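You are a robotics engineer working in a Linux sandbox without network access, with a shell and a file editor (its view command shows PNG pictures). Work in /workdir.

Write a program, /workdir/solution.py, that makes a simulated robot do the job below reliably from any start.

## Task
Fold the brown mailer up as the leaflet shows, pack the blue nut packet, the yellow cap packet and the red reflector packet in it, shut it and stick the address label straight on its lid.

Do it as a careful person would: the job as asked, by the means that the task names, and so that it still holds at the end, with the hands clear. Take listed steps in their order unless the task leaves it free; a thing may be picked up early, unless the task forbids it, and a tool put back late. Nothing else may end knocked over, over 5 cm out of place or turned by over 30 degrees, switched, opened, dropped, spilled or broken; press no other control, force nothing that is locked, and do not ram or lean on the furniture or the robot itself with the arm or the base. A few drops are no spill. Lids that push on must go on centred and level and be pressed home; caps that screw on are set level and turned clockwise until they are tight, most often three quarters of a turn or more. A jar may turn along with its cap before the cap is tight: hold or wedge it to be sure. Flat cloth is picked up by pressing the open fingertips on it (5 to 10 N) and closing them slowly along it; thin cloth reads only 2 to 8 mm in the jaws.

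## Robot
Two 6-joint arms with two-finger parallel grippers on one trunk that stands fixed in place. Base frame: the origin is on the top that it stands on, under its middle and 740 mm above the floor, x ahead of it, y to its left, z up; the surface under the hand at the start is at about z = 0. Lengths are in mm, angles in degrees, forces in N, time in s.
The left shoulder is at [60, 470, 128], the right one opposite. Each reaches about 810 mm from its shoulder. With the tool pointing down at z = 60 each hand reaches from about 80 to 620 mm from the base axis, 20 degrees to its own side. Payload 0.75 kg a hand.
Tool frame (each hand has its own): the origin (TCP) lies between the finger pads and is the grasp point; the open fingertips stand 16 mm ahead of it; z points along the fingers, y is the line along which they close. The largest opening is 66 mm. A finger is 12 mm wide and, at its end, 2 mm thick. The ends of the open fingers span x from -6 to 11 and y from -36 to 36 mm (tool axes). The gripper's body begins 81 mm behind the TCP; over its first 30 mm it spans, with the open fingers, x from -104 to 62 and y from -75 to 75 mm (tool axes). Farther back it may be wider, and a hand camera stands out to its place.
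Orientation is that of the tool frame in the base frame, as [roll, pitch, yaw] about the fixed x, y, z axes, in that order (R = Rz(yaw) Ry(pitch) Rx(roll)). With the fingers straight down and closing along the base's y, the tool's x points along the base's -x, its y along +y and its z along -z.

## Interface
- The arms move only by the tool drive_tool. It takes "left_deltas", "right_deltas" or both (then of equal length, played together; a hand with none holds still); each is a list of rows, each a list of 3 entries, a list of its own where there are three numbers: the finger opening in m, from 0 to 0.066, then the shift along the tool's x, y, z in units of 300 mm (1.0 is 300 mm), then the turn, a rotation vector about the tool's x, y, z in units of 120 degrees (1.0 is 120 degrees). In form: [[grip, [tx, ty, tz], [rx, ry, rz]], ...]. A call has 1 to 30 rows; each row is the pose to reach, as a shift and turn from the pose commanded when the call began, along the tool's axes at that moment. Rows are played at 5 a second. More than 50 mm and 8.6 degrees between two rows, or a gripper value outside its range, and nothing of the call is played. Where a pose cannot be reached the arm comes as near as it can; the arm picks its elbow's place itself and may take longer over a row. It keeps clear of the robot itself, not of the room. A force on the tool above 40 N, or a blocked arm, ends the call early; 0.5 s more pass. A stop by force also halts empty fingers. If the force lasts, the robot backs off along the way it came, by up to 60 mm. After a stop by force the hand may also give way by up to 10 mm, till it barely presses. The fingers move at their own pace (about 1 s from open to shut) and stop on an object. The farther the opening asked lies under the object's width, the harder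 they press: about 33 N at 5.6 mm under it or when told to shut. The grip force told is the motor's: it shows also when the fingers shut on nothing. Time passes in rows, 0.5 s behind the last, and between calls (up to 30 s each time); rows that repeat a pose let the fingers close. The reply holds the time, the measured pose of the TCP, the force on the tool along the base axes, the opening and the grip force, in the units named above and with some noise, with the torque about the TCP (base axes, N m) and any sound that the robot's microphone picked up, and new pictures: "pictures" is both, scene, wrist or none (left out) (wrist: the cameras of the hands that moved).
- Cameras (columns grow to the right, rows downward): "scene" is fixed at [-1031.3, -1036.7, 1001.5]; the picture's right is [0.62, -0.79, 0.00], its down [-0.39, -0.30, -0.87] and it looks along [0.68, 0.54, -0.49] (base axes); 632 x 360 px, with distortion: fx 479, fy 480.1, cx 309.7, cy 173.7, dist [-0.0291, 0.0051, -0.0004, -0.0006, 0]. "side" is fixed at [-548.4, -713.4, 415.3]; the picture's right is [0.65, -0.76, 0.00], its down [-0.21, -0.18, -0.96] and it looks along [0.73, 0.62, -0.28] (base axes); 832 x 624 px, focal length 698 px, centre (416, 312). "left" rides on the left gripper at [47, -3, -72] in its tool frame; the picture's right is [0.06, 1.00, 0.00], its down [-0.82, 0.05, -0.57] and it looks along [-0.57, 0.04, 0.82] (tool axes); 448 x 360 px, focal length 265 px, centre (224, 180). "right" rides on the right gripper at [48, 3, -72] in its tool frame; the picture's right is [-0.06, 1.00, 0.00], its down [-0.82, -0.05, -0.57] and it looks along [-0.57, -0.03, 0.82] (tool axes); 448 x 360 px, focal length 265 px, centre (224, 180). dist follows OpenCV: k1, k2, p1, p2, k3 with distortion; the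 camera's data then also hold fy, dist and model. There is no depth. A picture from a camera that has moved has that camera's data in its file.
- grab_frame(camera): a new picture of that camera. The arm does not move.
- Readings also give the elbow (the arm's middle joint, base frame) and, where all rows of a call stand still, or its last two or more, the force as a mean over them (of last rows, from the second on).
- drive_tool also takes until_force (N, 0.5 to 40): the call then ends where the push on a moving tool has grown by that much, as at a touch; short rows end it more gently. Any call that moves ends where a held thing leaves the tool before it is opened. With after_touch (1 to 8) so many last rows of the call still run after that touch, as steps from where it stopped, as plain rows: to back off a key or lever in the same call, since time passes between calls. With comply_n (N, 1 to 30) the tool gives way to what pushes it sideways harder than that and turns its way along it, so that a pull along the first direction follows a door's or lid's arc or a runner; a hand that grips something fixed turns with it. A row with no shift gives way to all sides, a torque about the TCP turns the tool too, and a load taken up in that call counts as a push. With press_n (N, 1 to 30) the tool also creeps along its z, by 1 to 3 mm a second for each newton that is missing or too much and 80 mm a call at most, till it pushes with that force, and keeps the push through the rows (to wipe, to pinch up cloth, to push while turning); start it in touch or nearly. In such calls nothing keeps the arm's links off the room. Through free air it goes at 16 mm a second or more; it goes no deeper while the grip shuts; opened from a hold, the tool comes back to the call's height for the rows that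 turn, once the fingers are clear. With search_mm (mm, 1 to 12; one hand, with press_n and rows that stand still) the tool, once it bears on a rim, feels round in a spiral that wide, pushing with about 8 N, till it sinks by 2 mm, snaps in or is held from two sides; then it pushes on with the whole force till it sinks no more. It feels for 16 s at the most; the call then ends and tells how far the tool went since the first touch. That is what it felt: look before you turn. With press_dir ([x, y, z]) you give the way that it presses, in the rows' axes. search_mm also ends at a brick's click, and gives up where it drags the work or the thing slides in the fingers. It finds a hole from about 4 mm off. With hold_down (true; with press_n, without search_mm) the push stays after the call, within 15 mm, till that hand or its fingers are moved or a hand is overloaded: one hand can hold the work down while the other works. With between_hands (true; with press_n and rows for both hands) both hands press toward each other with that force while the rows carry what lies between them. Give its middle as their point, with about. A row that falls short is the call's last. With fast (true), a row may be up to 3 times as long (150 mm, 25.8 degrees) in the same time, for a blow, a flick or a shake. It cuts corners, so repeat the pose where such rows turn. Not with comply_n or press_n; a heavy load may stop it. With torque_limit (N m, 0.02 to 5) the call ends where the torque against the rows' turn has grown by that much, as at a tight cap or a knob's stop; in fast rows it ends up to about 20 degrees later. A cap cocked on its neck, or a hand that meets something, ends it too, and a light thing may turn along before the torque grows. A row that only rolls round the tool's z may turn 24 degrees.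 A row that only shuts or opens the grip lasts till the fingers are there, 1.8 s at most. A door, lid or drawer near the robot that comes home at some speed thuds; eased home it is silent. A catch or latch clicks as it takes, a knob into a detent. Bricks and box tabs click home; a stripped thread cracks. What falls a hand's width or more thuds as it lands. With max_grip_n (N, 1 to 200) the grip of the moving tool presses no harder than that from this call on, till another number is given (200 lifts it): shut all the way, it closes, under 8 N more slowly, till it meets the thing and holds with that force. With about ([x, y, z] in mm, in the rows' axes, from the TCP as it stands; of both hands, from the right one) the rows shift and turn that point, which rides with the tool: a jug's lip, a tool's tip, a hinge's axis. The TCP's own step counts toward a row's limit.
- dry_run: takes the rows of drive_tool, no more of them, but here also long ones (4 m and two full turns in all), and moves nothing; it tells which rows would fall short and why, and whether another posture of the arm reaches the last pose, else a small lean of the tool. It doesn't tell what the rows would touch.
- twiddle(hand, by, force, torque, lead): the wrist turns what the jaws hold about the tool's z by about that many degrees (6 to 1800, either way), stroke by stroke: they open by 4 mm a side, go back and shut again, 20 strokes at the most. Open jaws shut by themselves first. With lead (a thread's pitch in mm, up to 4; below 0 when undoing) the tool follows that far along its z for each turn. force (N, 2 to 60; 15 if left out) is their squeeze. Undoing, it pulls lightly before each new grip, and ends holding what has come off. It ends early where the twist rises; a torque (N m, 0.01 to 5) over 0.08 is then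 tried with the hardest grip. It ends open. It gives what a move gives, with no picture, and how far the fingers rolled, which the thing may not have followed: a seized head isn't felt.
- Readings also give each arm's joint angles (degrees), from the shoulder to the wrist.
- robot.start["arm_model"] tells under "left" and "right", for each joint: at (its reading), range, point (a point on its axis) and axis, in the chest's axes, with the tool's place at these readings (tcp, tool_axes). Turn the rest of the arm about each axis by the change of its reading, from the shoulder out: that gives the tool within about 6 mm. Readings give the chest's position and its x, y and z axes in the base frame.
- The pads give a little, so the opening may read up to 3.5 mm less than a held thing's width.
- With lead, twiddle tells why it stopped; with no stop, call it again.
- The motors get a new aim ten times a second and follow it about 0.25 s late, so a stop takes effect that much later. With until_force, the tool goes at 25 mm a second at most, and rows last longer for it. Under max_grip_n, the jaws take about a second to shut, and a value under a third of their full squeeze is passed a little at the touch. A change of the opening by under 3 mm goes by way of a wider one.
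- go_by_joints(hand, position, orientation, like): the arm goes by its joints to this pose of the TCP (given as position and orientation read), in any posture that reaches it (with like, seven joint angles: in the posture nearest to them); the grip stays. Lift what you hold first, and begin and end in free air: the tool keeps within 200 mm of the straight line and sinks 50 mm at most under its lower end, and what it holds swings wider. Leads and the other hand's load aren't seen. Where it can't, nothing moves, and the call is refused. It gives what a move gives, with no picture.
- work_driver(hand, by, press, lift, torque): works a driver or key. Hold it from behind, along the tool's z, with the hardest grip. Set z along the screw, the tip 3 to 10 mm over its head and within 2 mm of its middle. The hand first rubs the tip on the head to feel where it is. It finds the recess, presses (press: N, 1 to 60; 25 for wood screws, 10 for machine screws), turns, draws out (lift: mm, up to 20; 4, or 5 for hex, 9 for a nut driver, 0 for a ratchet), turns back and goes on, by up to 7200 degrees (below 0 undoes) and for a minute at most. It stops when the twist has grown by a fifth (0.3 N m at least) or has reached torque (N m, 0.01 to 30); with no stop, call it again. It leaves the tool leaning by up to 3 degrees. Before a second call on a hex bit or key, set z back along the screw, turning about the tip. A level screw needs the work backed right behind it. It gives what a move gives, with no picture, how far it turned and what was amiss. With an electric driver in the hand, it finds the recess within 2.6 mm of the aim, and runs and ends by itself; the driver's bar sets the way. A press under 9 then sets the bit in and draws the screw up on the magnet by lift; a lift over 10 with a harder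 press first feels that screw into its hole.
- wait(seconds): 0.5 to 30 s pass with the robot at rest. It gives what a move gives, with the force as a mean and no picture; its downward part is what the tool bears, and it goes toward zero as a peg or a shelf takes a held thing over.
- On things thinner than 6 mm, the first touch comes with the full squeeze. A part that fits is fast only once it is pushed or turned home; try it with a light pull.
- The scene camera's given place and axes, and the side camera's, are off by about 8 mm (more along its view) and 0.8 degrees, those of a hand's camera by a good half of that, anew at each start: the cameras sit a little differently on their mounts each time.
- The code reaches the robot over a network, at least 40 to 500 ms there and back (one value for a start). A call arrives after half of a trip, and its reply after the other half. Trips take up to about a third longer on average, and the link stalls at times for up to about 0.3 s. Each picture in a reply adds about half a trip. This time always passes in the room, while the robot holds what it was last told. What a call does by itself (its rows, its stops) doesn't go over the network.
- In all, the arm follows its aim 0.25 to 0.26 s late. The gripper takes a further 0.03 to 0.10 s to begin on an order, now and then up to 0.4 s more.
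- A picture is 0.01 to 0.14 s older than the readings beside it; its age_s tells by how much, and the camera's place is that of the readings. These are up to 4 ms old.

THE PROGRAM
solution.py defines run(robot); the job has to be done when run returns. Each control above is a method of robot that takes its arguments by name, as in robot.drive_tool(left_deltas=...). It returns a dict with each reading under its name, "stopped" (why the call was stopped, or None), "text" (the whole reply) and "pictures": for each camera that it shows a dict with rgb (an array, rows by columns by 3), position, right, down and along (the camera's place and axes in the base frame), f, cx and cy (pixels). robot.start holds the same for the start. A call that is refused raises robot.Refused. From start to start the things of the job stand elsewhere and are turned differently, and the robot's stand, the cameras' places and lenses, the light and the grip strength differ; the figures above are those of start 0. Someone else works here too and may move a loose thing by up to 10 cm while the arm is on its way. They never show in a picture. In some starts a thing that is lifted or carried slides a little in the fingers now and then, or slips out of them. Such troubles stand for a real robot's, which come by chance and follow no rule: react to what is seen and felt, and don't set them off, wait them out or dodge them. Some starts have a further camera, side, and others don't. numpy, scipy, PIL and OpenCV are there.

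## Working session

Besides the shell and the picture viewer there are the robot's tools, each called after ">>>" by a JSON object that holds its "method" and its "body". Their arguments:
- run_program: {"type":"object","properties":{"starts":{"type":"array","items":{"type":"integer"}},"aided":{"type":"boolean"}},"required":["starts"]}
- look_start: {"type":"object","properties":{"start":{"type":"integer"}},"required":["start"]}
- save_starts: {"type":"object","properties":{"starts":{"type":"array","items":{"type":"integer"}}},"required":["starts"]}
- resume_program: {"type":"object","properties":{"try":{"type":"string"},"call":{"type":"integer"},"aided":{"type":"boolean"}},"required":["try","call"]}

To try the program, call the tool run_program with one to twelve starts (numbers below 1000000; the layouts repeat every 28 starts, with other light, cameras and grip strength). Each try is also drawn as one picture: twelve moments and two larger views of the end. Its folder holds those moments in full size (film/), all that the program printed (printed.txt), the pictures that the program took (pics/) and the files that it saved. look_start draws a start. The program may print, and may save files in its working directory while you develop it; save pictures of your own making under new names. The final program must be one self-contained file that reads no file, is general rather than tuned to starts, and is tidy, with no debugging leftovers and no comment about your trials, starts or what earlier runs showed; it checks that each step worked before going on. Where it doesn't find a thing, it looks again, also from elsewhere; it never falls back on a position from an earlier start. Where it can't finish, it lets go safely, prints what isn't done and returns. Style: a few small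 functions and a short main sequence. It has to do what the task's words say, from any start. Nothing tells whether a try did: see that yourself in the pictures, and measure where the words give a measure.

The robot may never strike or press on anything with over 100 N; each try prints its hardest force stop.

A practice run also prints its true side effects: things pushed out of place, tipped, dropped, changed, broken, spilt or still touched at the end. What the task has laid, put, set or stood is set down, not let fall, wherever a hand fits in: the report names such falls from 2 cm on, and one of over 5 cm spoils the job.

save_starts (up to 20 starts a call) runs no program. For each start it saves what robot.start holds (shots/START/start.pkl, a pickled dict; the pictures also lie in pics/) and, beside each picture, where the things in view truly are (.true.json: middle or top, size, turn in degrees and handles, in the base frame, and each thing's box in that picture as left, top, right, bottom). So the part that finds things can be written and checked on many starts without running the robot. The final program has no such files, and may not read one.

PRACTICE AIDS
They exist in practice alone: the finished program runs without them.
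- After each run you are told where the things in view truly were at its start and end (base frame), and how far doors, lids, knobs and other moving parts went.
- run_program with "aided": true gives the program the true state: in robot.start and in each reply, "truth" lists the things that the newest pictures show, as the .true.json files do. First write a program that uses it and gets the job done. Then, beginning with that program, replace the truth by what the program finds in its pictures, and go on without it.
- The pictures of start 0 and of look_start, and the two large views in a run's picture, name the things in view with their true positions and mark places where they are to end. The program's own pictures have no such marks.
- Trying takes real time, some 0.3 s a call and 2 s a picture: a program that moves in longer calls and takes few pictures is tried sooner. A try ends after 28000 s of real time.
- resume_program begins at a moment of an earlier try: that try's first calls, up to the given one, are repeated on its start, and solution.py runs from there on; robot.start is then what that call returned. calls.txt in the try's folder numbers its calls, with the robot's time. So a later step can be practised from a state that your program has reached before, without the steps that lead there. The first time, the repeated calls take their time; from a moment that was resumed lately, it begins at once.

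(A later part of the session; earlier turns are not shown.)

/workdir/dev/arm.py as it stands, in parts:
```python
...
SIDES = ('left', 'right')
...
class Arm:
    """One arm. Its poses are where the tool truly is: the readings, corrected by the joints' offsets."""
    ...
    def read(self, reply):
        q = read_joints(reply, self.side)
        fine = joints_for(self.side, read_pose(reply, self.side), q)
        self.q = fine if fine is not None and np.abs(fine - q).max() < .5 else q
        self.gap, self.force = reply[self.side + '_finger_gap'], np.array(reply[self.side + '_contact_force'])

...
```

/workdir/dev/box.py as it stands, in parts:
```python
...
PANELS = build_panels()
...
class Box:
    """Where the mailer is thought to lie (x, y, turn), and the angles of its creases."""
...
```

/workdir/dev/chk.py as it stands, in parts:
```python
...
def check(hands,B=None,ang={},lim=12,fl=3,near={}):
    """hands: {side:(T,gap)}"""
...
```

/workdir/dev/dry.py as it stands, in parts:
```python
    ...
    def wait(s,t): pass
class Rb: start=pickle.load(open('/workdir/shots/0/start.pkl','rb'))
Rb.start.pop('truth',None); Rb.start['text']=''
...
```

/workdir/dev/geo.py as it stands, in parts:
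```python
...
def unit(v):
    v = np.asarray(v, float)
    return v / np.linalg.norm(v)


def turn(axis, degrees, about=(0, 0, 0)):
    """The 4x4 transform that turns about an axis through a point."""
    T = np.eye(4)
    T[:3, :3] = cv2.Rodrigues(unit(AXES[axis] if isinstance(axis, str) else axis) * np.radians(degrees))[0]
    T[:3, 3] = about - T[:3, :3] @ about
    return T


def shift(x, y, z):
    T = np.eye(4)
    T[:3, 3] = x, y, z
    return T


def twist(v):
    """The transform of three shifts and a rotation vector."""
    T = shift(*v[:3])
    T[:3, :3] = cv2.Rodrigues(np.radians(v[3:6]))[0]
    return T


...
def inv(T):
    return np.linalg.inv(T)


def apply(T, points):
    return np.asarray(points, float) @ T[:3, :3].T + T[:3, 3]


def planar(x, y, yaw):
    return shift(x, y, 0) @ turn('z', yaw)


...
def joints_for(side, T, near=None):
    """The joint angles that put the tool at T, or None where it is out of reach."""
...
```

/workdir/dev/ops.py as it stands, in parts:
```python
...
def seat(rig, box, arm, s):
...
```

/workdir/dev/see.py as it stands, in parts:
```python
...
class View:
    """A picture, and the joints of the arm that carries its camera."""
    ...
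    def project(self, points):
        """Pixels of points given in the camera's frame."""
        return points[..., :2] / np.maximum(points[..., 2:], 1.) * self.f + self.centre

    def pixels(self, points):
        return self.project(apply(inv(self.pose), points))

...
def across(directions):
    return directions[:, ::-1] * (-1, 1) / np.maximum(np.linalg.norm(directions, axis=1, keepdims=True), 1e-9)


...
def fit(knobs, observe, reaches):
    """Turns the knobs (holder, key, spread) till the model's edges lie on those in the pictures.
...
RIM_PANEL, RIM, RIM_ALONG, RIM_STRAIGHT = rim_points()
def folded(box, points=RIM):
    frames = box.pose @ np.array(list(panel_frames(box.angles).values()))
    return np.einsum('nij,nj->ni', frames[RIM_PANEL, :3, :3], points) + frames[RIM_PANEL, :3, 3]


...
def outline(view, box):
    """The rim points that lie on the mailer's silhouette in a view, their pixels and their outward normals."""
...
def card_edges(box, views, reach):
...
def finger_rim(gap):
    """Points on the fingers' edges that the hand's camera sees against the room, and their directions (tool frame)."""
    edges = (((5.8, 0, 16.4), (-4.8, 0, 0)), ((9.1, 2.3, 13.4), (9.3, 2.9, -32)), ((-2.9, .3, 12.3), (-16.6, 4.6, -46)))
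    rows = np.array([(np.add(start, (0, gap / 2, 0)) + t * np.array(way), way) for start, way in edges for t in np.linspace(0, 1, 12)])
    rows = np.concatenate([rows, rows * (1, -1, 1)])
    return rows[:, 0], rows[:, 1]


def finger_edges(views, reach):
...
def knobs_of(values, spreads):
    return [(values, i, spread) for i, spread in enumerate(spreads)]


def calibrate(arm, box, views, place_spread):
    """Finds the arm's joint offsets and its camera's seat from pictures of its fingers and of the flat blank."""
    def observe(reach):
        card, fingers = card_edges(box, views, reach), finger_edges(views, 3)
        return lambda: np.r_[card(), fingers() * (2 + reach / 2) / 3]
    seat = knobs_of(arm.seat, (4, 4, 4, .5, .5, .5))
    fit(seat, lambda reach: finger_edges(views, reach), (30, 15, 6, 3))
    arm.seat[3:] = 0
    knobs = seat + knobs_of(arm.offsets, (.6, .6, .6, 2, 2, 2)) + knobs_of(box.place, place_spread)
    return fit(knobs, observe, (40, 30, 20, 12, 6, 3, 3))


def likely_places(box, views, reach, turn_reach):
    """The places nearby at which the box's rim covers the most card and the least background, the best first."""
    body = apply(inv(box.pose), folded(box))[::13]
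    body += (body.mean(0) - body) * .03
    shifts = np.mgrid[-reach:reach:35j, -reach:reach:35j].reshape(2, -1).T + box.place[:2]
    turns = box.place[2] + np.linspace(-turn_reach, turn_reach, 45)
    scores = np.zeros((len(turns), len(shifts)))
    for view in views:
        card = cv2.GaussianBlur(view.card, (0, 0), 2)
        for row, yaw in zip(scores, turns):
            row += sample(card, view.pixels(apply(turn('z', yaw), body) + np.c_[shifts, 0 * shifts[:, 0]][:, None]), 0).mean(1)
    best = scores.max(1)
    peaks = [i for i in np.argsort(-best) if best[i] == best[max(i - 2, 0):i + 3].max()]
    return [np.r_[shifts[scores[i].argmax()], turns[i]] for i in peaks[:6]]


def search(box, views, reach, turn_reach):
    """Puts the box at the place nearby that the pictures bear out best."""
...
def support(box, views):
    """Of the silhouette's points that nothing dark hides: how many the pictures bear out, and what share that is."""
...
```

```bash
cd /workdir; python3 - <<'E'
s=open('dev/see.py').read()
s=s.replace("""    body = apply(inv(box.pose), folded(box))[::13]
    body += (body.mean(0) - body) * .03
""","""    rim = apply(inv(box.pose), folded(box))
    middles = np.array([rim[RIM_PANEL == number].mean(0) for number in range(len(PANELS))])
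    body = (.75 * rim + .25 * middles[RIM_PANEL])[::13]
""").replace("card = cv2.GaussianBlur(view.card, (0, 0), 2)","card = cv2.GaussianBlur(np.minimum(view.card, .4), (0, 0), 2)").replace("at which the box's rim covers","at which the box covers")
a=s.index('def calibrate('); b=s.index('def likely_places(')
s=s[:a]+'''def calibrate(arms, box, views):
    """Finds the arms' joint offsets and their cameras' seats from pictures of the fingers and of the flat blank."""
    def observe(reach):
        card, fingers = card_edges(box, views, reach), finger_edges(views, 3)
        return lambda: np.r_[card(), fingers() * (2 + reach / 2) / 3]
    seats = [knob for arm in arms for knob in knobs_of(arm.seat, (4, 4, 4, .5, .5, .5))]
    joints = [knob for arm in arms for knob in knobs_of(arm.offsets, (.6, .6, .6, 2, 2, 2))]
    fit(seats, lambda reach: finger_edges(views, reach), (30, 15, 6, 3))
    for arm in arms:
        arm.seat[3:] = 0
    fit(seats + joints + knobs_of(box.place, (20, 20, 2)), observe, (40, 30, 20, 12, 6, 3, 3))


'''+s[b:]
open('dev/see.py','w').write(s)
E
cat > dev/t.py <<'E'
import pickle,json,time
for f in('geo','box','arm','see'): exec(open(f'dev/{f}.py').read())
np.set_printoptions(precision=2,suppress=True,linewidth=150)
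o=''
for n in range(28):
    S=pickle.load(open(f'shots/{n}/start.pkl','rb'))
    m={t['name']:t for c in S['pictures'] for t in json.load(open(f'shots/{n}/pics/000_{c}.true.json'))['things']}['brown mailer']; tr=np.r_[m['centre'][:2],(m['yaw']+180)%180-90]
    t=time.time(); box=Box(); box.place[:]=150,100,0; v=[View(S['pictures']['scene'])]
    s=search(box,v,250,180)
    o+=f'{n} {s:.2f} {(box.place-tr).round()}; '
    if n<9: print(S['left_position'],S['left_orientation'],S['right_position'],S['right_orientation'])
print(o)
for st in (0,1,2):
    L=pickle.load(open(f'runs/004_start{st}/log.pkl','rb'))
    m=[t for t in L[0]['truth'] if t['name']=='brown mailer'][0]; tr=np.r_[m['centre'][:2],(m['yaw']+180)%180-90]
    for sel in (list(range(26)),[0,5,10,15,20,24],[2,7,12,17,22,24]):
        VV=[]; arms=[]
        for h in SIDES:
            arm=Arm(h,L[0]); V=[]; arms.append(arm)
            for r in L[1:]:
                if h in r.get('pictures',{}): arm.read(r); V.append(View(r['pictures'][h],arm))
            VV+=[V[i] for i in sel]
        box=Box(); box.place[:]=tr+(15,-15,1); t=time.time()
        calibrate(arms,box,VV); print(st,len(sel),arms[0].offsets,arms[1].offsets,box.place-tr,'%d %.2f'%support(box,VV),round(time.time()-t,1))
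E
python3 dev/t.py
```

```text
[288.1, 8.0, 220.8] [179.2, -0.4, 179.7] [375.4, -467.3, 285.1] [180.0, -0.8, 179.9]
[370.8, 190.5, 222.5] [179.4, -0.7, 179.8] [334.2, -112.1, 221.8] [-179.2, -0.5, -179.8]
[338.6, 99.1, 242.9] [179.2, -0.5, 179.8] [313.2, -161.9, 251.5] [-179.4, -0.4, -179.7]
[289.0, 0.4, 220.8] [179.1, -0.4, 179.8] [293.0, -298.4, 327.3] [-179.5, -0.5, -179.9]
[395.1, 469.3, 203.4] [179.9, -0.8, 179.9] [379.3, -456.6, 310.8] [-179.8, -0.8, 180.0]
[287.9, 20.0, 221.0] [179.1, -0.4, 179.7] [430.4, -412.8, 223.3] [-179.9, -0.8, -179.8]
[287.9, 12.6, 221.6] [179.2, -0.4, 179.7] [292.5, -299.2, 337.8] [-179.5, -0.6, -179.9]
[287.1, 21.7, 221.4] [179.2, -0.4, 179.7] [336.2, -328.2, 313.1] [-179.7, -0.7, -179.9]
[395.4, 471.0, 237.8] [179.9, -0.8, 180.0] [245.1, -379.0, 245.5] [-179.8, -0.5, 179.8]
0 0.99 [13. 24. -1.]; 1 1.00 [10.  7. -0.]; 2 0.99 [-17.  -4.  -0.]; 3 1.00 [-10.  14.   0.]; 4 0.96 [19. 18.  1.]; 5 0.80 [-41.   1.   1.]; 6 1.00 [-7. -2.  1.]; 7 0.86 [15. -1. -0.]; 8 0.92 [ 20. -18.   1.]; 9 0.97 [ 4. -5. -0.]; 10 0.96 [-5.  2. -1.]; 11 0.94 [4. 5. 1.]; 12 0.90 [ -2. -12.   0.]; 13 1.00 [22. 12.  0.]; 14 0.87 [ 3. 13. -0.]; 15 0.91 [ 5.  4. -1.]; 16 0.95 [-2. -1.  1.]; 17 1.00 [-14.  -4.   0.]; 18 1.00 [  8. -15.   1.]; 19 1.00 [-5. 10.  1.]; 20 0.84 [ 4. 14. -0.]; 21 1.00 [ -3. -16.   1.]; 22 0.98 [15. 19. -0.]; 23 0.91 [ 2. 18. -1.]; 24 0.89 [ 5. -0. -0.]; 25 0.95 [  7. -16.   0.]; 26 0.95 [33. 11. -1.]; 27 0.98 [23. -8. -0.]; 
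0 26 [ 0.4  -0.35  0.14 -1.11 -0.02  0.51] [ 0.62  0.26 -0.69 -1.71  0.49 -1.93] [ 1.   -0.29 -0.29] 9776 0.95 7.4
0 6 [ 0.43 -0.28  0.08 -1.09  0.05  0.73] [ 0.58  0.16 -0.48 -1.63  0.27 -1.97] [ 1.26  0.04 -0.36] 2178 0.95 1.9
0 6 [ 0.43 -0.23 -0.02 -1.18  0.03  0.67] [ 0.55  0.16 -0.53 -1.7   0.51 -1.89] [ 1.18 -1.13 -0.28] 2267 0.92 1.9
1 26 [-0.77  0.38  0.06  2.53  0.85 -2.68] [-0.24 -0.14  0.21  0.18  0.83  2.28] [-2.63  1.53  0.19] 11034 0.98 7.7
1 6 [-0.49  0.25  0.13  2.41  0.74 -2.43] [-0.38 -0.14  0.23  0.2   0.8   1.97] [-1.37  1.24  0.25] 2504 0.97 2.1
1 6 [-0.69  0.44 -0.03  2.66  0.92 -2.68] [-0.41  0.01  0.12  0.38  0.76  2.03] [-1.46  2.21  0.14] 2732 0.97 2.1
2 26 [-0.11  0.1  -0.39  0.72 -0.02 -0.14] [-0.25  0.25 -0.18  0.69 -0.8  -2.92] [4.08 1.5  0.14] 11166 0.98 8.1
2 6 [-0.05  0.   -0.31  0.67 -0.05 -0.12] [-0.25  0.23 -0.15  0.64 -0.8  -2.93] [4.1  1.44 0.18] 2646 0.97 1.9
2 6 [-0.14  0.01 -0.29  0.73 -0.08 -0.27] [-0.19  0.21 -0.02  0.68 -0.95 -2.92] [3.58 1.73 0.18] 2483 0.97 1.9
```

```bash
cd /workdir; for r in 028 035 039; do echo "#### $r"; cut -c1-210 runs/${r}_start0/printed.txt | head -48; done
```

```text
#### 028
== front 0
stopped in row 7 (left hand): the held thing left the tool; the commanded pose is now the measured one
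front prised t=28.5 box=103,192,6,t0 front=18
pinch t=37.6 box=108,192,6,t0 L tip=[-91 45 23] err=[ 1 -0 -2] F=[-1 1 2] g=2.4 front=32
carried t=40.1 box=77,200,17,t1 L tip=[-89 45 27] err=[ 3 -0 -0] F=[ 3 3 -0] g=2.4 front=38
up t=44.6 box=74,193,16,t0 L tip=[-34 45 35] err=[ 4 -2 2] F=[ 3 1 10] g=2.4 front=124
up135 t=46.2 box=73,193,16,t0 L tip=[-27 45 29] err=[ 4 -2 1] F=[ 3 -2 9] g=2.4 front=135
up140 t=47.5 box=73,193,16,t0 L tip=[-25 45 27] err=[ 4 -2 1] F=[ 1 -2 15] g=2.4 front=140 Lfrontear=-4
up144 t=48.8 box=73,193,16,t0 L tip=[-24 45 25] err=[ 4 -2 1] F=[-1 2 20] g=2.4 front=143 Lfrontear=-11
released t=54.8 box=71,194,15,t0 L tip=[-73 45 78] err=[-0 -2 -0] F=[-0 -0 -2] g=25.2 front=79 Lfrontear=-2
== back 24
tuck prised t=94.8 box=65,193,15,t0 R tip=[ -0 -172  3] err=[-0 0 0] F=[-1 2 19] g=0.0 tuck=21
pinch t=103.8 box=66,193,15,t0 L tip=[240 18 23] err=[-2 -3 -1] F=[-0 -1 2] g=2.2 lid=2 tuck=45
lift 110 t=113.0 box=65,192,15,t1 L tip=[-39 21 172] err=[ 2 1 -0] F=[ 4 2 -2] g=1.9 back=113 lid=7 Rinner=4 Router=-7 Rtop=2 tuck=12
lift 130 t=115.0 box=64,193,15,t1 L tip=[-90 19 129] err=[ 3 -0 -1] F=[ 5 3 -1] g=1.9 Router=-5 tuck=9
lift 138 t=116.5 box=63,192,16,t1 L tip=[-102  20 109] err=[ 5 -1 1] F=[ 6 4 -0] g=1.9 lid=11 Rbackear=-2 Rinner=1 Router=-2
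lift 144 t=118.0 box=62,192,16,t0 L tip=[-111  19  92] err=[ 6 -2 1] F=[6 3 1] g=1.9 lid=15 Rbackear=-6 Rtop=0 tuck=7
released t=123.9 box=62,192,16,t0 L tip=[ 79 18 231] err=[-0 -1 0] F=[ 0 0 -2] g=24.7 back=75 lid=2 Rbackear=-1 Router=0 tuck=20
== rears 53
grab t=139.8 box=63,193,16,t0 L tip=[-63 82 36] err=[ 1 -1 0] F=[1 1 6] g=1.9 
slid t=145.9 box=214,167,0,t1 L tip=[-63 82 37] err=[-1 -3 2] F=[-2 -2 14] g=1.9 
back ear 45 t=153.6 box=214,167,-1,t1 R tip=[ 44 -126  25] err=[ 4 -1 -5] F=[ 4 3 -2] g=0.0 back=79 front=81 Rbackear=37
back ear 90 t=156.3 box=214,167,0,t0 R tip=[ 23 -97 33] err=[-1 0 -1] F=[-1 -4 -1] g=0.0 back=76 Rbackear=97
back ear 130 t=158.8 box=215,168,0,t0 R tip=[ 29 -72 31] err=[-2 0 -1] F=[-1 -5 1] g=0.0 back=69 Rbackear=130
back ear 160 t=160.8 box=216,168,0,t0 R tip=[ 43 -59 27] err=[-1 0 -0] F=[-1 -5 0] g=0.0 back=66 Rbackear=155
released t=165.2 box=216,168,0,t0 R tip=[ 30 -152  65] err=[ 2 -0 -5] F=[ 2 3 -1] g=0.0 Rbackear=81
front ear 45 t=172.8 box=219,171,2,t0 R tip=[ -45 -126  28] err=[-3 1 -0] F=[-2 -6 0] g=0.0 
front ear 90 t=175.5 box=219,171,2,t0 R tip=[ -26 -102  29] err=[ 2 -3 -2] F=[-2 -4 -1] g=0.0 
front ear 130 t=178.0 box=219,171,2,t0 R tip=[-30 -75 28] err=[ 4 -2 -1] F=[-2 -5 -0] g=0.0 
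front ear 160 t=180.1 box=219,171,2,t0 R tip=[-46 -62 25] err=[ 4 -2 -1] F=[-1 -5 -0] g=0.0 
released t=184.4 box=219,171,2,t0 R tip=[ -37 -145  70] err=[-1 -2 -3] F=[ 0 4 -2] g=0.0 
== rroll 75
tilted t=187.3 box=219,176,2,t9 L tip=[-63 86 56] err=[-1 -1 -0] F=[ 0 -3 0] g=1.9 front=75 Linner=2 Louter=2 Ltop=2
hook t=194.7 box=219,177,2,t10 R tip=[ -9 -177  59] err=[-0 0 1] F=[-1 -3 1] g=66.0 Rinner=-2 Router=-8 Rtop=-3
lowered t=199.6 box=221,172,2,t0 R tip=[ -11 -157  76] err=[-1 -1 -1] F=[-2 -4 0] g=66.0 L tip=[-64 82 37] err=[-0 -2 1] F=[ 1 -2 10] g=1.9 front=80 Rfrontear=84 Rinner=0 Router=1 Rtop=0
roll 65 t=201.9 box=221,173,2,t0 R tip=[ -11 -118 111] err=[-1 -0 -0] F=[-2 -4 -1] g=66.0 
roll 90 t=204.0 box=221,173,2,t0 R tip=[-10 -77 122] err=[ 1 -1 -1] F=[-3 -4 -0] g=66.0 
roll 120 t=206.3 box=221,173,2,t0 R tip=[ -9 -56 121] err=[ 1 -1 0] F=[-2 -4 -0] g=66.0 
roll 150 t=208.5 box=221,173,2,t0 R tip=[ -9 -40 108] err=[ 1 -0 -0] F=[-2 -3 1] g=66.0 
shut t=211.8 box=221,173,2,t0 R tip=[ -9 -65 82] err=[ 1 0 -5] F=[ 2 5 -1] g=0.0 
opened t=215.3 box=221,173,2,t0 R tip=[ -9 -97 72] err=[ 1 -1 -5] F=[2 6 1] g=65.5 
roll 180 t=217.5 box=221,173,2,t0 R tip=[-10 -90 62] err=[ 0 -1 -1] F=[-2 -5 -1] g=65.5 
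roll 205 t=219.6 box=221,173,2,t0 R tip=[-10 -91 47] err=[ 0 -1 -1] F=[-2 -8 0] g=65.5 
roll 225 t=221.5 box=221,173,2,t0 R tip=[-10 -99 31] err=[-0 -0 -7] F=[ 2 8 -1] g=65.5 
closing t=224.1 box=221,173,2,t0 R tip=[ -9 -98 23] err=[ 1 -1 -4] F=[-0 -1 2] g=11.5 
squeezed t=226.2 box=221,173,2,t0 R tip=[ -9 -97 23] err=[ 1 -1 -4] F=[ 0 -2 1] g=1.9 Rfrontear=88
ight_gripper_force: 32.7
right_joint angles: [73.9, 50.2, 0.0, 46.7, 1.3, 83.3, -105.1]
#### 035
== seat3 117
hover t=285.7 box=219,170,0,t1 R tip=[-19 -94 70] err=[-2 -0 -3] F=[2 6 0] g=0.0 back=83 front=91 Lfrontear=-2 lid=2 Rfrontear=90 Rinner=108 Router=90 Rtop=71
press 5 t=287.4 box=219,170,0,t0 R tip=[-19 -93 65] err=[-2 0 2] F=[-0 -0 6] g=0.0 
press 10 t=288.7 box=219,170,0,t0 R tip=[-19 -93 64] err=[-2 1 1] F=[-2 -4 10] g=0.0 Rinner=104 Rtop=76
SOUND 122 heard: click, click
press 15 t=289.9 box=219,170,0,t0 R tip=[-19 -93 63] err=[-2 1 0] F=[-2 -3 15] g=0.0 Rinner=99 Rtop=80
press 20 t=291.2 box=219,170,0,t0 R tip=[-19 -92 63] err=[-2 1 0] F=[ 0 4 21] g=0.0 
press 28 t=292.4 box=219,170,0,t0 R tip=[-19 -92 63] err=[-2 1 -0] F=[-1 -1 22] g=0.0 Rtop=82
up t=296.0 box=219,170,0,t0 R tip=[-18 -93 106] err=[-1 0 3] F=[-2 -7 -2] g=0.0 Rinner=97
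== end 126
#### 039
== lroll 145
tilted t=363.8 box=241,55,8,t12 R tip=[ -15 -100  31] err=[1 1 0] F=[2 3 0] g=8.4 back=85 front=91 Lbackear=87 Lfrontear=87 Rinner=98 Router=90 Rtop=83
hook t=369.8 box=242,53,8,t12 L tip=[ -1 175 56] err=[-1 -1 0] F=[-1 3 0] g=66.0 
lowered t=373.9 box=241,57,8,t1 L tip=[ -1 156 74] err=[-1 -1 -1] F=[-1 1 -2] g=65.8 R tip=[-16 -96 30] err=[1 1 0] F=[1 2 8] g=8.4 Linner=7 Louter=30
raised t=377.5 box=240,57,8,t1 L tip=[-11 70 123] err=[ 1 -1 0] F=[-1 3 -1] g=65.8 Lbackear=89 Lfrontear=89 Louter=86
== lroll2 155
over t=381.5 box=240,57,8,t1 L tip=[-14 34 112] err=[ 1 -0 2] F=[0 3 2] g=66.0 Linner=11 Louter=90 Ltop=44
roll t=392.6 box=240,56,8,t0 L tip=[-17 107 37] err=[-2 -4 0] F=[ 2 -6 -1] g=66.0 Linner=61 Louter=88 Ltop=84
closing t=394.7 box=240,56,8,t0 L tip=[-17 91 35] err=[-2 -1 3] F=[-3 8 8] g=18.2 Linner=76 Louter=90 Ltop=87
squeezed t=396.4 box=240,56,8,t0 L tip=[-17 91 35] err=[-2 -2 2] F=[0 0 9] g=17.3 Lbackear=92 Lfrontear=95 Linner=82 Ltop=83
tilted t=397.9 box=240,56,8,t0 L tip=[-16 92 35] err=[-2 0 1] F=[-1 1 5] g=12.7 Lbackear=90 Lfrontear=90 Linner=100 Ltop=72
tilted t=399.9 box=240,56,8,t0 L tip=[-17 93 35] err=[-2 -1 1] F=[ 1 -3 4] g=10.3 Linner=111 Ltop=69
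tilted t=401.8 box=240,56,8,t0 L tip=[-17 92 36] err=[-1 -4 1] F=[ 2 -6 2] g=13.4 Linner=116 Ltop=57
SOUND 165 click, click
level t=403.9 box=240,56,8,t0 L tip=[-17 94 34] err=[-2 0 1] F=[-3 7 4] g=8.9 Linner=101 Ltop=80
rocked t=407.8 box=240,56,8,t0 L tip=[-17 95 29] err=[-2 0 -4] F=[-0 1 14] g=8.9 
rocked t=410.9 box=240,56,8,t0 L tip=[-17 95 26] err=[-2 1 -7] F=[ 1 -2 12] g=8.9 
released t=416.6 box=240,56,8,t0 L tip=[-15 92 81] err=[-0 -1 -2] F=[ 1 -0 -2] g=24.0 
pressed t=421.2 box=240,56,8,t0 L tip=[-15 93 62] err=[-0 -0 -1] F=[ 1 -1 19] g=0.0 Linner=96 Ltop=84
up t=423.9 box=240,56,8,t0 L tip=[-16 94 101] err=[-1 1 -2] F=[-1 -1 -2] g=0.0 
== end 173
```

```bash
cd /workdir; for r in 037 041 043; do echo "#### $r"; cut -c1-190 runs/${r}_start0/printed.txt | head -38; done
```

```text
#### 037
== lears 126
grab t=307.4 box=220,171,0,t0 R tip=[-16 -96 30] err=[ 0 0 -0] F=[-0 -4 3] g=8.4 back=84 front=91 Lfrontear=-2 lid=2 Rinner=98 Router=90 Rtop=83 tuck=20
slid t=312.6 box=229,51,0,t0 R tip=[-15 -96 30] err=[1 1 0] F=[ 1 3 13] g=8.4 
back ear 75 t=322.0 box=230,50,0,t0 L tip=[ 20 110 25] err=[-0 1 -2] F=[ 2 -1 -2] g=0.0 Lbackear=74
released t=325.5 box=229,50,0,t0 L tip=[ 63 171 56] err=[-0 -1 -2] F=[-0 -0 -2] g=0.0 Lbackear=36
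back ear 168 t=338.3 box=232,49,-1,t0 L tip=[44 56 25] err=[-0 -1 -0] F=[-2 3 1] g=0.0 Lbackear=166 lid=0
released t=342.5 box=232,49,-1,t0 L tip=[ -8 127 65] err=[ 1 -0 -2] F=[ 1 -3 -1] g=0.0 Lbackear=87
front ear 160 t=354.0 box=232,49,-1,t0 L tip=[-38 58 23] err=[ 2 0 -1] F=[-1 4 -0] g=0.0 Lfrontear=166
released t=358.1 box=231,49,-1,t0 L tip=[-27 139 65] err=[-1 2 -4] F=[ 0 -0 -2] g=0.0 Lfrontear=87
== lroll 145
tilted t=363.8 box=241,55,8,t12 R tip=[ -16 -100  31] err=[1 1 0] F=[ 2 5 -0] g=8.4 
hook t=369.8 box=242,53,8,t12 L tip=[ -1 175 56] err=[-1 -1 0] F=[-1 4 0] g=65.8 
lowered t=373.9 box=240,57,8,t1 L tip=[ -1 156 74] err=[-2 -1 -1] F=[-0 0 -2] g=65.8 R tip=[-16 -96 30] err=[0 0 0] F=[0 1 5] g=8.4 Linner=7 Louter=30
raised t=377.4 box=240,57,8,t1 L tip=[-12 71 122] err=[-0 -0 -0] F=[-1 4 0] g=65.8 Lbackear=89 Lfrontear=89 Louter=85
over t=381.5 box=239,56,8,t0 L tip=[-14 39 108] err=[ 0 1 -0] F=[0 3 2] g=66.0 Linner=12 Louter=90 Ltop=43
roll 205 t=390.9 box=239,56,8,t0 L tip=[-14 86 50] err=[ 0 -3 2] F=[-1 2 2] g=65.8 Ltop=92
roll 225 t=392.8 box=239,56,8,t0 L tip=[-15 94 39] err=[-0 -3 1] F=[ 1 -4 3] g=66.0 Linner=33 Ltop=94
closing t=394.9 box=239,56,8,t0 L tip=[-15 91 33] err=[-1 -4 5] F=[-2 3 18] g=17.0 Linner=70
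squeezed t=396.8 box=239,56,8,t0 L tip=[-15 91 33] err=[-1 -4 5] F=[-1 2 18] g=17.3 Ltop=92
rocked t=401.5 box=239,56,8,t0 L tip=[-15 91 31] err=[-1 -5 3] F=[-1 1 22] g=17.8 
rocked t=405.5 box=239,56,8,t0 L tip=[-16 91 29] err=[-1 -5 1] F=[-0 -2 20] g=18.5 Linner=72
released t=410.7 box=236,58,8,t1 L tip=[-11 93 79] err=[ 0 -1 1] F=[ 1 -0 -2] g=24.5 Lbackear=87 Linner=43 Louter=59 Ltop=57
pressed t=415.3 box=236,58,8,t0 L tip=[-12 83 63] err=[-0 -3 0] F=[ 2 -4 20] g=0.0 Lbackear=91 Linner=59 Louter=52 Ltop=60
up t=418.0 box=236,58,8,t0 L tip=[-13 85 100] err=[-1 -2 -3] F=[ 1 -0 -2] g=0.0 Lbackear=87 Linner=42 Ltop=54
== end 172
#### 041
== wings 205
grab t=529.0 box=237,46,1,t0 L tip=[-16 95 32] err=[-1 0 -0] F=[0 0 7] g=8.4 back=85 front=91 Linner=96 Louter=90 Ltop=84 Rinner=97 Rtop=82 tuck=20
pinch t=536.8 box=237,46,1,t0 R tip=[ 67 -116 130] err=[-2 1 -1] F=[ 1 -0 4] g=1.9 
wing 30 t=539.0 box=237,46,1,t0 R tip=[ 54 -113 131] err=[ 0 0 -2] F=[2 3 2] g=1.9 Rwing=29
wing 110 t=543.4 box=236,46,0,t0 R tip=[ 42 -77 133] err=[-1 -1 -1] F=[-1 -6 -1] g=1.9 Rwing=109
released t=549.8 box=237,46,1,t0 R tip=[ 25 -151 173] err=[-3 1 -2] F=[1 3 0] g=19.7 Rwing=56
right wing 120 t=560.1 box=237,46,1,t0 R tip=[ 32 -71 110] err=[-1 0 -0] F=[-1 -4 1] g=0.0 Router=90 Rwing=122
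right wing 170 t=563.0 box=237,46,1,t0 R tip=[ 55 -49 106] err=[-3 2 -1] F=[-2 -4 0] g=0.0 lid=-3 Rwing=169
released t=567.4 box=238,46,1,t0 R tip=[ 22 -130 148] err=[-1 1 -4] F=[ 1 3 -0] g=0.0 Rwing=89
== wings2 223
grab t=577.3 box=238,46,1,t0 R tip=[-23 -95 39] err=[ 1 -1 -3] F=[-1 -2 9] g=8.4 
pinch t=593.2 box=238,46,1,t0 L tip=[ 70 117 128] err=[-0 -0 -3] F=[1 1 4] g=1.9 
wing 30 t=595.5 box=238,46,1,t0 L tip=[ 55 113 130] err=[ 0 -0 -3] F=[ 1 -0 2] g=1.9 Lwing=29
wing 110 t=599.8 box=238,46,1,t0 L tip=[ 41 76 132] err=[-1 -1 -2] F=[-2 3 -3] g=1.9 Lwing=109 lid=-1
released t=606.2 box=238,46,1,t0 L tip=[ 29 150 172] err=[-0 -2 -3] F=[ 2 -3 1] g=19.7 Lwing=56
left wing 120 t=616.4 box=238,46,1,t0 L tip=[ 35 72 109] err=[ 0 1 -2] F=[-1 4 -0] g=0.0 Lwing=122
left wing 170 t=619.2 box=239,46,0,t0 L tip=[ 57 52 106] err=[-0 0 -1] F=[-2 4 1] g=0.0 Lwing=168 lid=-3
released t=624.3 box=239,46,0,t0 L tip=[ 23 131 151] err=[ 1 -0 -2] F=[ 0 -0 -3] g=0.0 Lwing=88
== tuck 244
pinch t=633.0 box=239,46,0,t0 L tip=[ 69 34 194] err=[ 1 -1 1] F=[-0 1 4] g=1.9 lid=-1
tuck t=637.5 box=240,46,0,t0 L tip=[ 48 34 166] err=[ 0 -1 1] F=[-2 0 2] g=1.9 tuck=104
lid t=655.3 box=239,48,0,t0 L tip=[ 7 33 177] err=[ 2 -0 3] F=[-1 0 11] g=1.9 back=88 lid=16 tuck=53
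lid t=658.8 box=246,46,-1,t0 L tip=[-54 33 127] err=[-1 -1 -3] F=[-2 2 6] g=1.9 lid=53 tuck=44
released t=663.5 box=249,46,0,t0 L tip=[-66 59 164] err=[-0 -1 -2] F=[ 0 -3 -1] g=23.8 lid=26 tuck=54
== shut 257
astride t=675.3 box=253,38,1,t0 L tip=[ 1  9 152] err=[ 0 1 -2] F=[ 5 -6 2] g=55.0 tuck=52
closing t=678.9 box=255,38,1,t0 L tip=[-29  7 121] err=[-3 -1 -0] F=[ 0 -5 3] g=45.6 lid=49 tuck=73
closing t=682.7 box=266,38,0,t0 L tip=[-47  7 96] err=[-4 -0 1] F=[-1 -2 2] g=35.5 lid=66
closing t=685.5 box=269,38,0,t0 L tip=[-55  9 79] err=[-4 1 1] F=[-0 1 3] g=35.8 lid=75 tuck=71
opened t=690.0 box=266,38,-1,t0 L tip=[-67  8 94] err=[ 1 1 -1] F=[ 3 -5 1] g=65.8 tuck=53
down t=693.3 box=265,38,-1,t0 L tip=[-73  8 70] err=[1 1 5] F=[0 1 9] g=65.5 lid=88 tuck=41
pressed t=694.7 box=265,38,-1,t0 L tip=[-73  8 68] err=[1 1 3] F=[-1 1 15] g=65.5 tuck=28
up t=697.0 box=263,37,0,t0 L tip=[-72  8 152] err=[-0 -1 -3] F=[ 0 -2 -1] g=65.8 lid=52 tuck=42
later t=700.8 box=263,37,0,t0 
== end 272
#### 043
== shut 257
stop t=670.8 box=247,46,0,t0 R tip=[62 1 41] err=[-0 1 -4] F=[ 5 6 -1] g=0.0 back=88 Linner=97 Lwing=88 lid=25 Rbackear=90 Rinner=98 Router=90 Rtop=81 Rwing=89 tuck=54
astride t=676.9 box=247,46,0,t0 L tip=[ 4 -0 178] err=[ 2 -0 2] F=[ 1 -2 1] g=43.7 
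closing t=679.9 box=247,46,0,t0 L tip=[-20 -2 126] err=[-1 -2 -1] F=[-2 0 5] g=43.9 front=91 lid=45 tuck=90
closing t=682.2 box=250,44,0,t0 L tip=[-23 -2 98] err=[-6 -4 -1] F=[-4 0 5] g=44.2 Ltop=83 lid=58 tuck=106
closing t=684.1 box=251,44,0,t0 L tip=[-25 -2 87] err=[-3 -4 2] F=[-4 0 7] g=44.9 lid=65
closing t=686.1 box=253,43,0,t0 L tip=[-30 -1 71] err=[-5 -4 1] F=[-5 0 6] g=44.9 lid=79 tuck=98
opened t=689.2 box=250,44,0,t0 L tip=[-32  1 61] err=[ 2 -1 -5] F=[ 2 -4 2] g=66.0 lid=84 tuck=94
down t=692.5 box=249,45,0,t0 L tip=[-33  1 51] err=[ 1 -0 -3] F=[-2 -1 3] g=65.8 lid=94 tuck=85
pressed t=693.7 box=249,45,0,t0 L tip=[-33  1 50] err=[ 0 -0 -3] F=[-0 2 14] g=66.0 
up t=696.0 box=249,45,0,t0 L tip=[-34 -0 140] err=[-1 -1 -3] F=[ 1 -1 -2] g=65.8 Louter=90
later t=699.8 box=248,45,0,t0 
== end 274
```

```bash
cd /workdir; cat > dev/t.py <<'E'
import pickle,json,time,sys
sys.path.insert(0,'dev'); import chk
for f in('geo','box','arm','see'): exec(open(f'dev/{f}.py').read())
np.set_printoptions(precision=2,suppress=True,linewidth=150)
S=pickle.load(open('shots/0/start.pkl','rb'))
def looking(arm, eye, target, heading):
    z = unit(np.subtract(target, eye))
    x = unit(np.cross(turn('z', heading)[:3, 0], z))
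    T = shift(*eye); T[:3, :3] = np.c_[x, np.cross(z, x), z]
    return T @ turn('x', -10) @ inv(arm.camera)
places=[(120,162,18),(44,206,12),(60,219,-30),(108,187,-37),(65,182,26),(115,213,8)]
tg=[apply(planar(*p),(60,0,0)) for p in places]
rng=np.random.default_rng(0)
for h in SIDES:
    arm=Arm(h,S); box=Box(); box.place[:]=85,190,-8; C=[]
    while len(C)<150:
        eye=np.round([rng.uniform(100,330),rng.uniform(60,400) if h=='left' else rng.uniform(-160,80),rng.uniform(220,380)],-1); hd=round(rng.uniform(-180,180)/15)*15
        ok=True
        for t in tg:
            T=looking(arm,eye,t,hd); q=joints_for(h,T)
            if q is None or q[4]<30 or q[4]>115 or abs(q[3])>75 or abs(q[5])>140 or not 35<q[2]<160 or q[1]<-70 or T[2,3]<150: ok=False;break
            if chk.check({h:(T,66)},lim=35)[0]: ok=False;break
        if not ok: continue
        arm.q=joints_for(h,looking(arm,eye,apply(box.pose,(60,0,0)),hd)); v=View(S['pictures'][h],arm)
        i,px,n=outline(v,box); free=(px[:,1]<125)|(np.abs(px[:,0]-224)<90+(px[:,1]-130)*.3); i,n=i[free],n[free]
        K=knobs_of(arm.seat,(4,4,4,.5,.5,.5))+knobs_of(arm.offsets,(.6,.6,.6,2,2,2))+knobs_of(box.place,(3,3,1))
        f=lambda:(v.pixels(folded(box)[i])*n).sum(1); r=f(); J=[]
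        for a,k,_ in K: a[k]+=.01; J.append((f()-r)/.01); a[k]-=.01
        J=np.array(J).T; P=apply(inv(v.pose),folded(box)[i]); r=(v.project(P)*n).sum(1)
        N=np.array([((v.project(apply(twist(e*.01),P))*n).sum(1)-r)/.01 for e in np.eye(6)]).T*(.5,.5,.5,.1,.1,.1)
        C.append((eye,hd,arm.q,len(i),J.T@np.linalg.solve(np.eye(len(i))*1.+N@N.T,J)))
    H=np.diag(np.array([k[2] for k in K])**-2.)
    pts,w=finger_rim(66); u=v.project(apply(inv(arm.camera),pts)); n=across(v.project(apply(inv(arm.camera),pts+w*.01))-u); f=lambda:(v.project(apply(inv(arm.camera),pts))*n).sum(1); r=f(); J=[]
    for a,k,_ in K: a[k]+=.01; J.append((f()-r)/.01); a[k]-=.01
    H+=np.array(J)@np.array(J).T
    W=np.r_[np.zeros(6),10,20,20,10,10,5,0,0,0]
    cost=lambda sel:(np.diag(np.linalg.inv(H+sum(C[j][4] for j in sel)))*W).sum()
    sel=list(range(6))
    for it in range(3):
        for k in range(6): sel[k]=min(range(len(C)),key=lambda j:cost(sel[:k]+[j]+sel[k+1:])+(1e3 if j in sel[:k]+sel[k+1:] else 0))
    sel.sort(key=lambda j:C[j][2][5])
    for j in sel: print(h,C[j][0],C[j][1],C[j][2].round(),C[j][3])
    print(np.sqrt(np.diag(np.linalg.inv(H+sum(C[j][4] for j in sel)))))
E
time python3 dev/t.py
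```

```text
left [310. 110. 260.] 60 [ -41.   20.   80.  -36.  105. -108.] 258
left [270. 350. 240.] 90 [  3. -16. 140. -55.  89. -80.] 292
left [240. 380. 230.] 15 [ -6.  -2. 125. -40. 103.   8.] 297
left [110. 400. 350.] -135 [-114.  -52.  123.   29.  104.   31.] 418
left [100. 350. 380.] 165 [-135.  -51.  125.   44.  105.   69.] 360
left [100. 240. 280.] 135 [-106.  -40.  139.   38.   63.  110.] 246
[0.2  0.11 0.15 0.06 0.1  0.08 0.4  0.07 0.07 0.04 0.06 0.15 1.93 0.39 0.4 ]
right [110. -70. 360.] -135 [ 96. -11. 108. -45.  42. -98.] 477
right [160.  30. 280.] 150 [ 88.  28.  57. -19.  78. -62.] 264
right [ 120. -140.  260.] -15 [ 58.  -9. 123.  68.  51.  14.] 382
right [320. -60. 280.] 0 [ 44.  42.  48.  60. 105.  30.] 390
right [250.  40. 270.] -15 [56. 45. 42. 54. 93. 60.] 319
right [ 320. -140.  340.] -105 [ 39.  -7. 111.  68.  55. 130.] 460
[0.21 0.11 0.16 0.05 0.11 0.08 0.23 0.08 0.1  0.05 0.06 0.16 2.68 0.47 0.24]
real	0m17.414s
user	0m30.882s
sys	0m0.152s
```

```bash
cd /workdir; sed -i 's/rng.uniform(100,330)/rng.uniform(160,320)/; s/rng.uniform(220,380)/rng.uniform(230,340)/; s/q\[4\]<30 or q\[4\]>115 or abs(q\[3\])>75/q[4]<45 or q[4]>112 or abs(q[3])>55/; s/not 35<q\[2\]<160/not 48<q[2]<150/; s/sel=list(range(6))/sel=list(range(5))/; s/for k in range(6): sel/for k in range(5): sel/' dev/t.py; python3 dev/t.py
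```

```text
left [270. 100. 240.] 60 [ -46.   17.   87.  -32.   99. -108.] 196
left [170. 340. 330.] 90 [ -0. -49. 138. -51.  93. -91.] 408
left [260. 380. 240.] 15 [ -7.   2. 120. -39. 107.   5.] 329
left [170. 150. 240.] -165 [-86.   2. 104.  19.  87.  81.] 169
left [160. 350. 340.] 165 [-80. -60. 133.  17.  73. 112.] 283
[0.22 0.11 0.16 0.06 0.11 0.08 0.4  0.09 0.09 0.05 0.07 0.18 1.94 0.44 0.41]
right [180. -90. 330.] 165 [ 84.  -5.  97. -20.  54. -73.] 312
right [160. -60. 320.] 165 [ 89.   2.  91. -26.  58. -67.] 297
right [ 310. -130.  240.] 75 [ 44.  26.  71.  45.  95. -30.] 299
right [ 320. -110.  250.] 75 [ 45.  32.  59.  44. 101. -25.] 298
right [210.  60. 320.] -45 [62. 28. 60. 45. 74. 94.] 346
[0.22 0.13 0.16 0.07 0.11 0.08 0.24 0.12 0.17 0.07 0.1  0.17 2.68 0.64 0.24]
```

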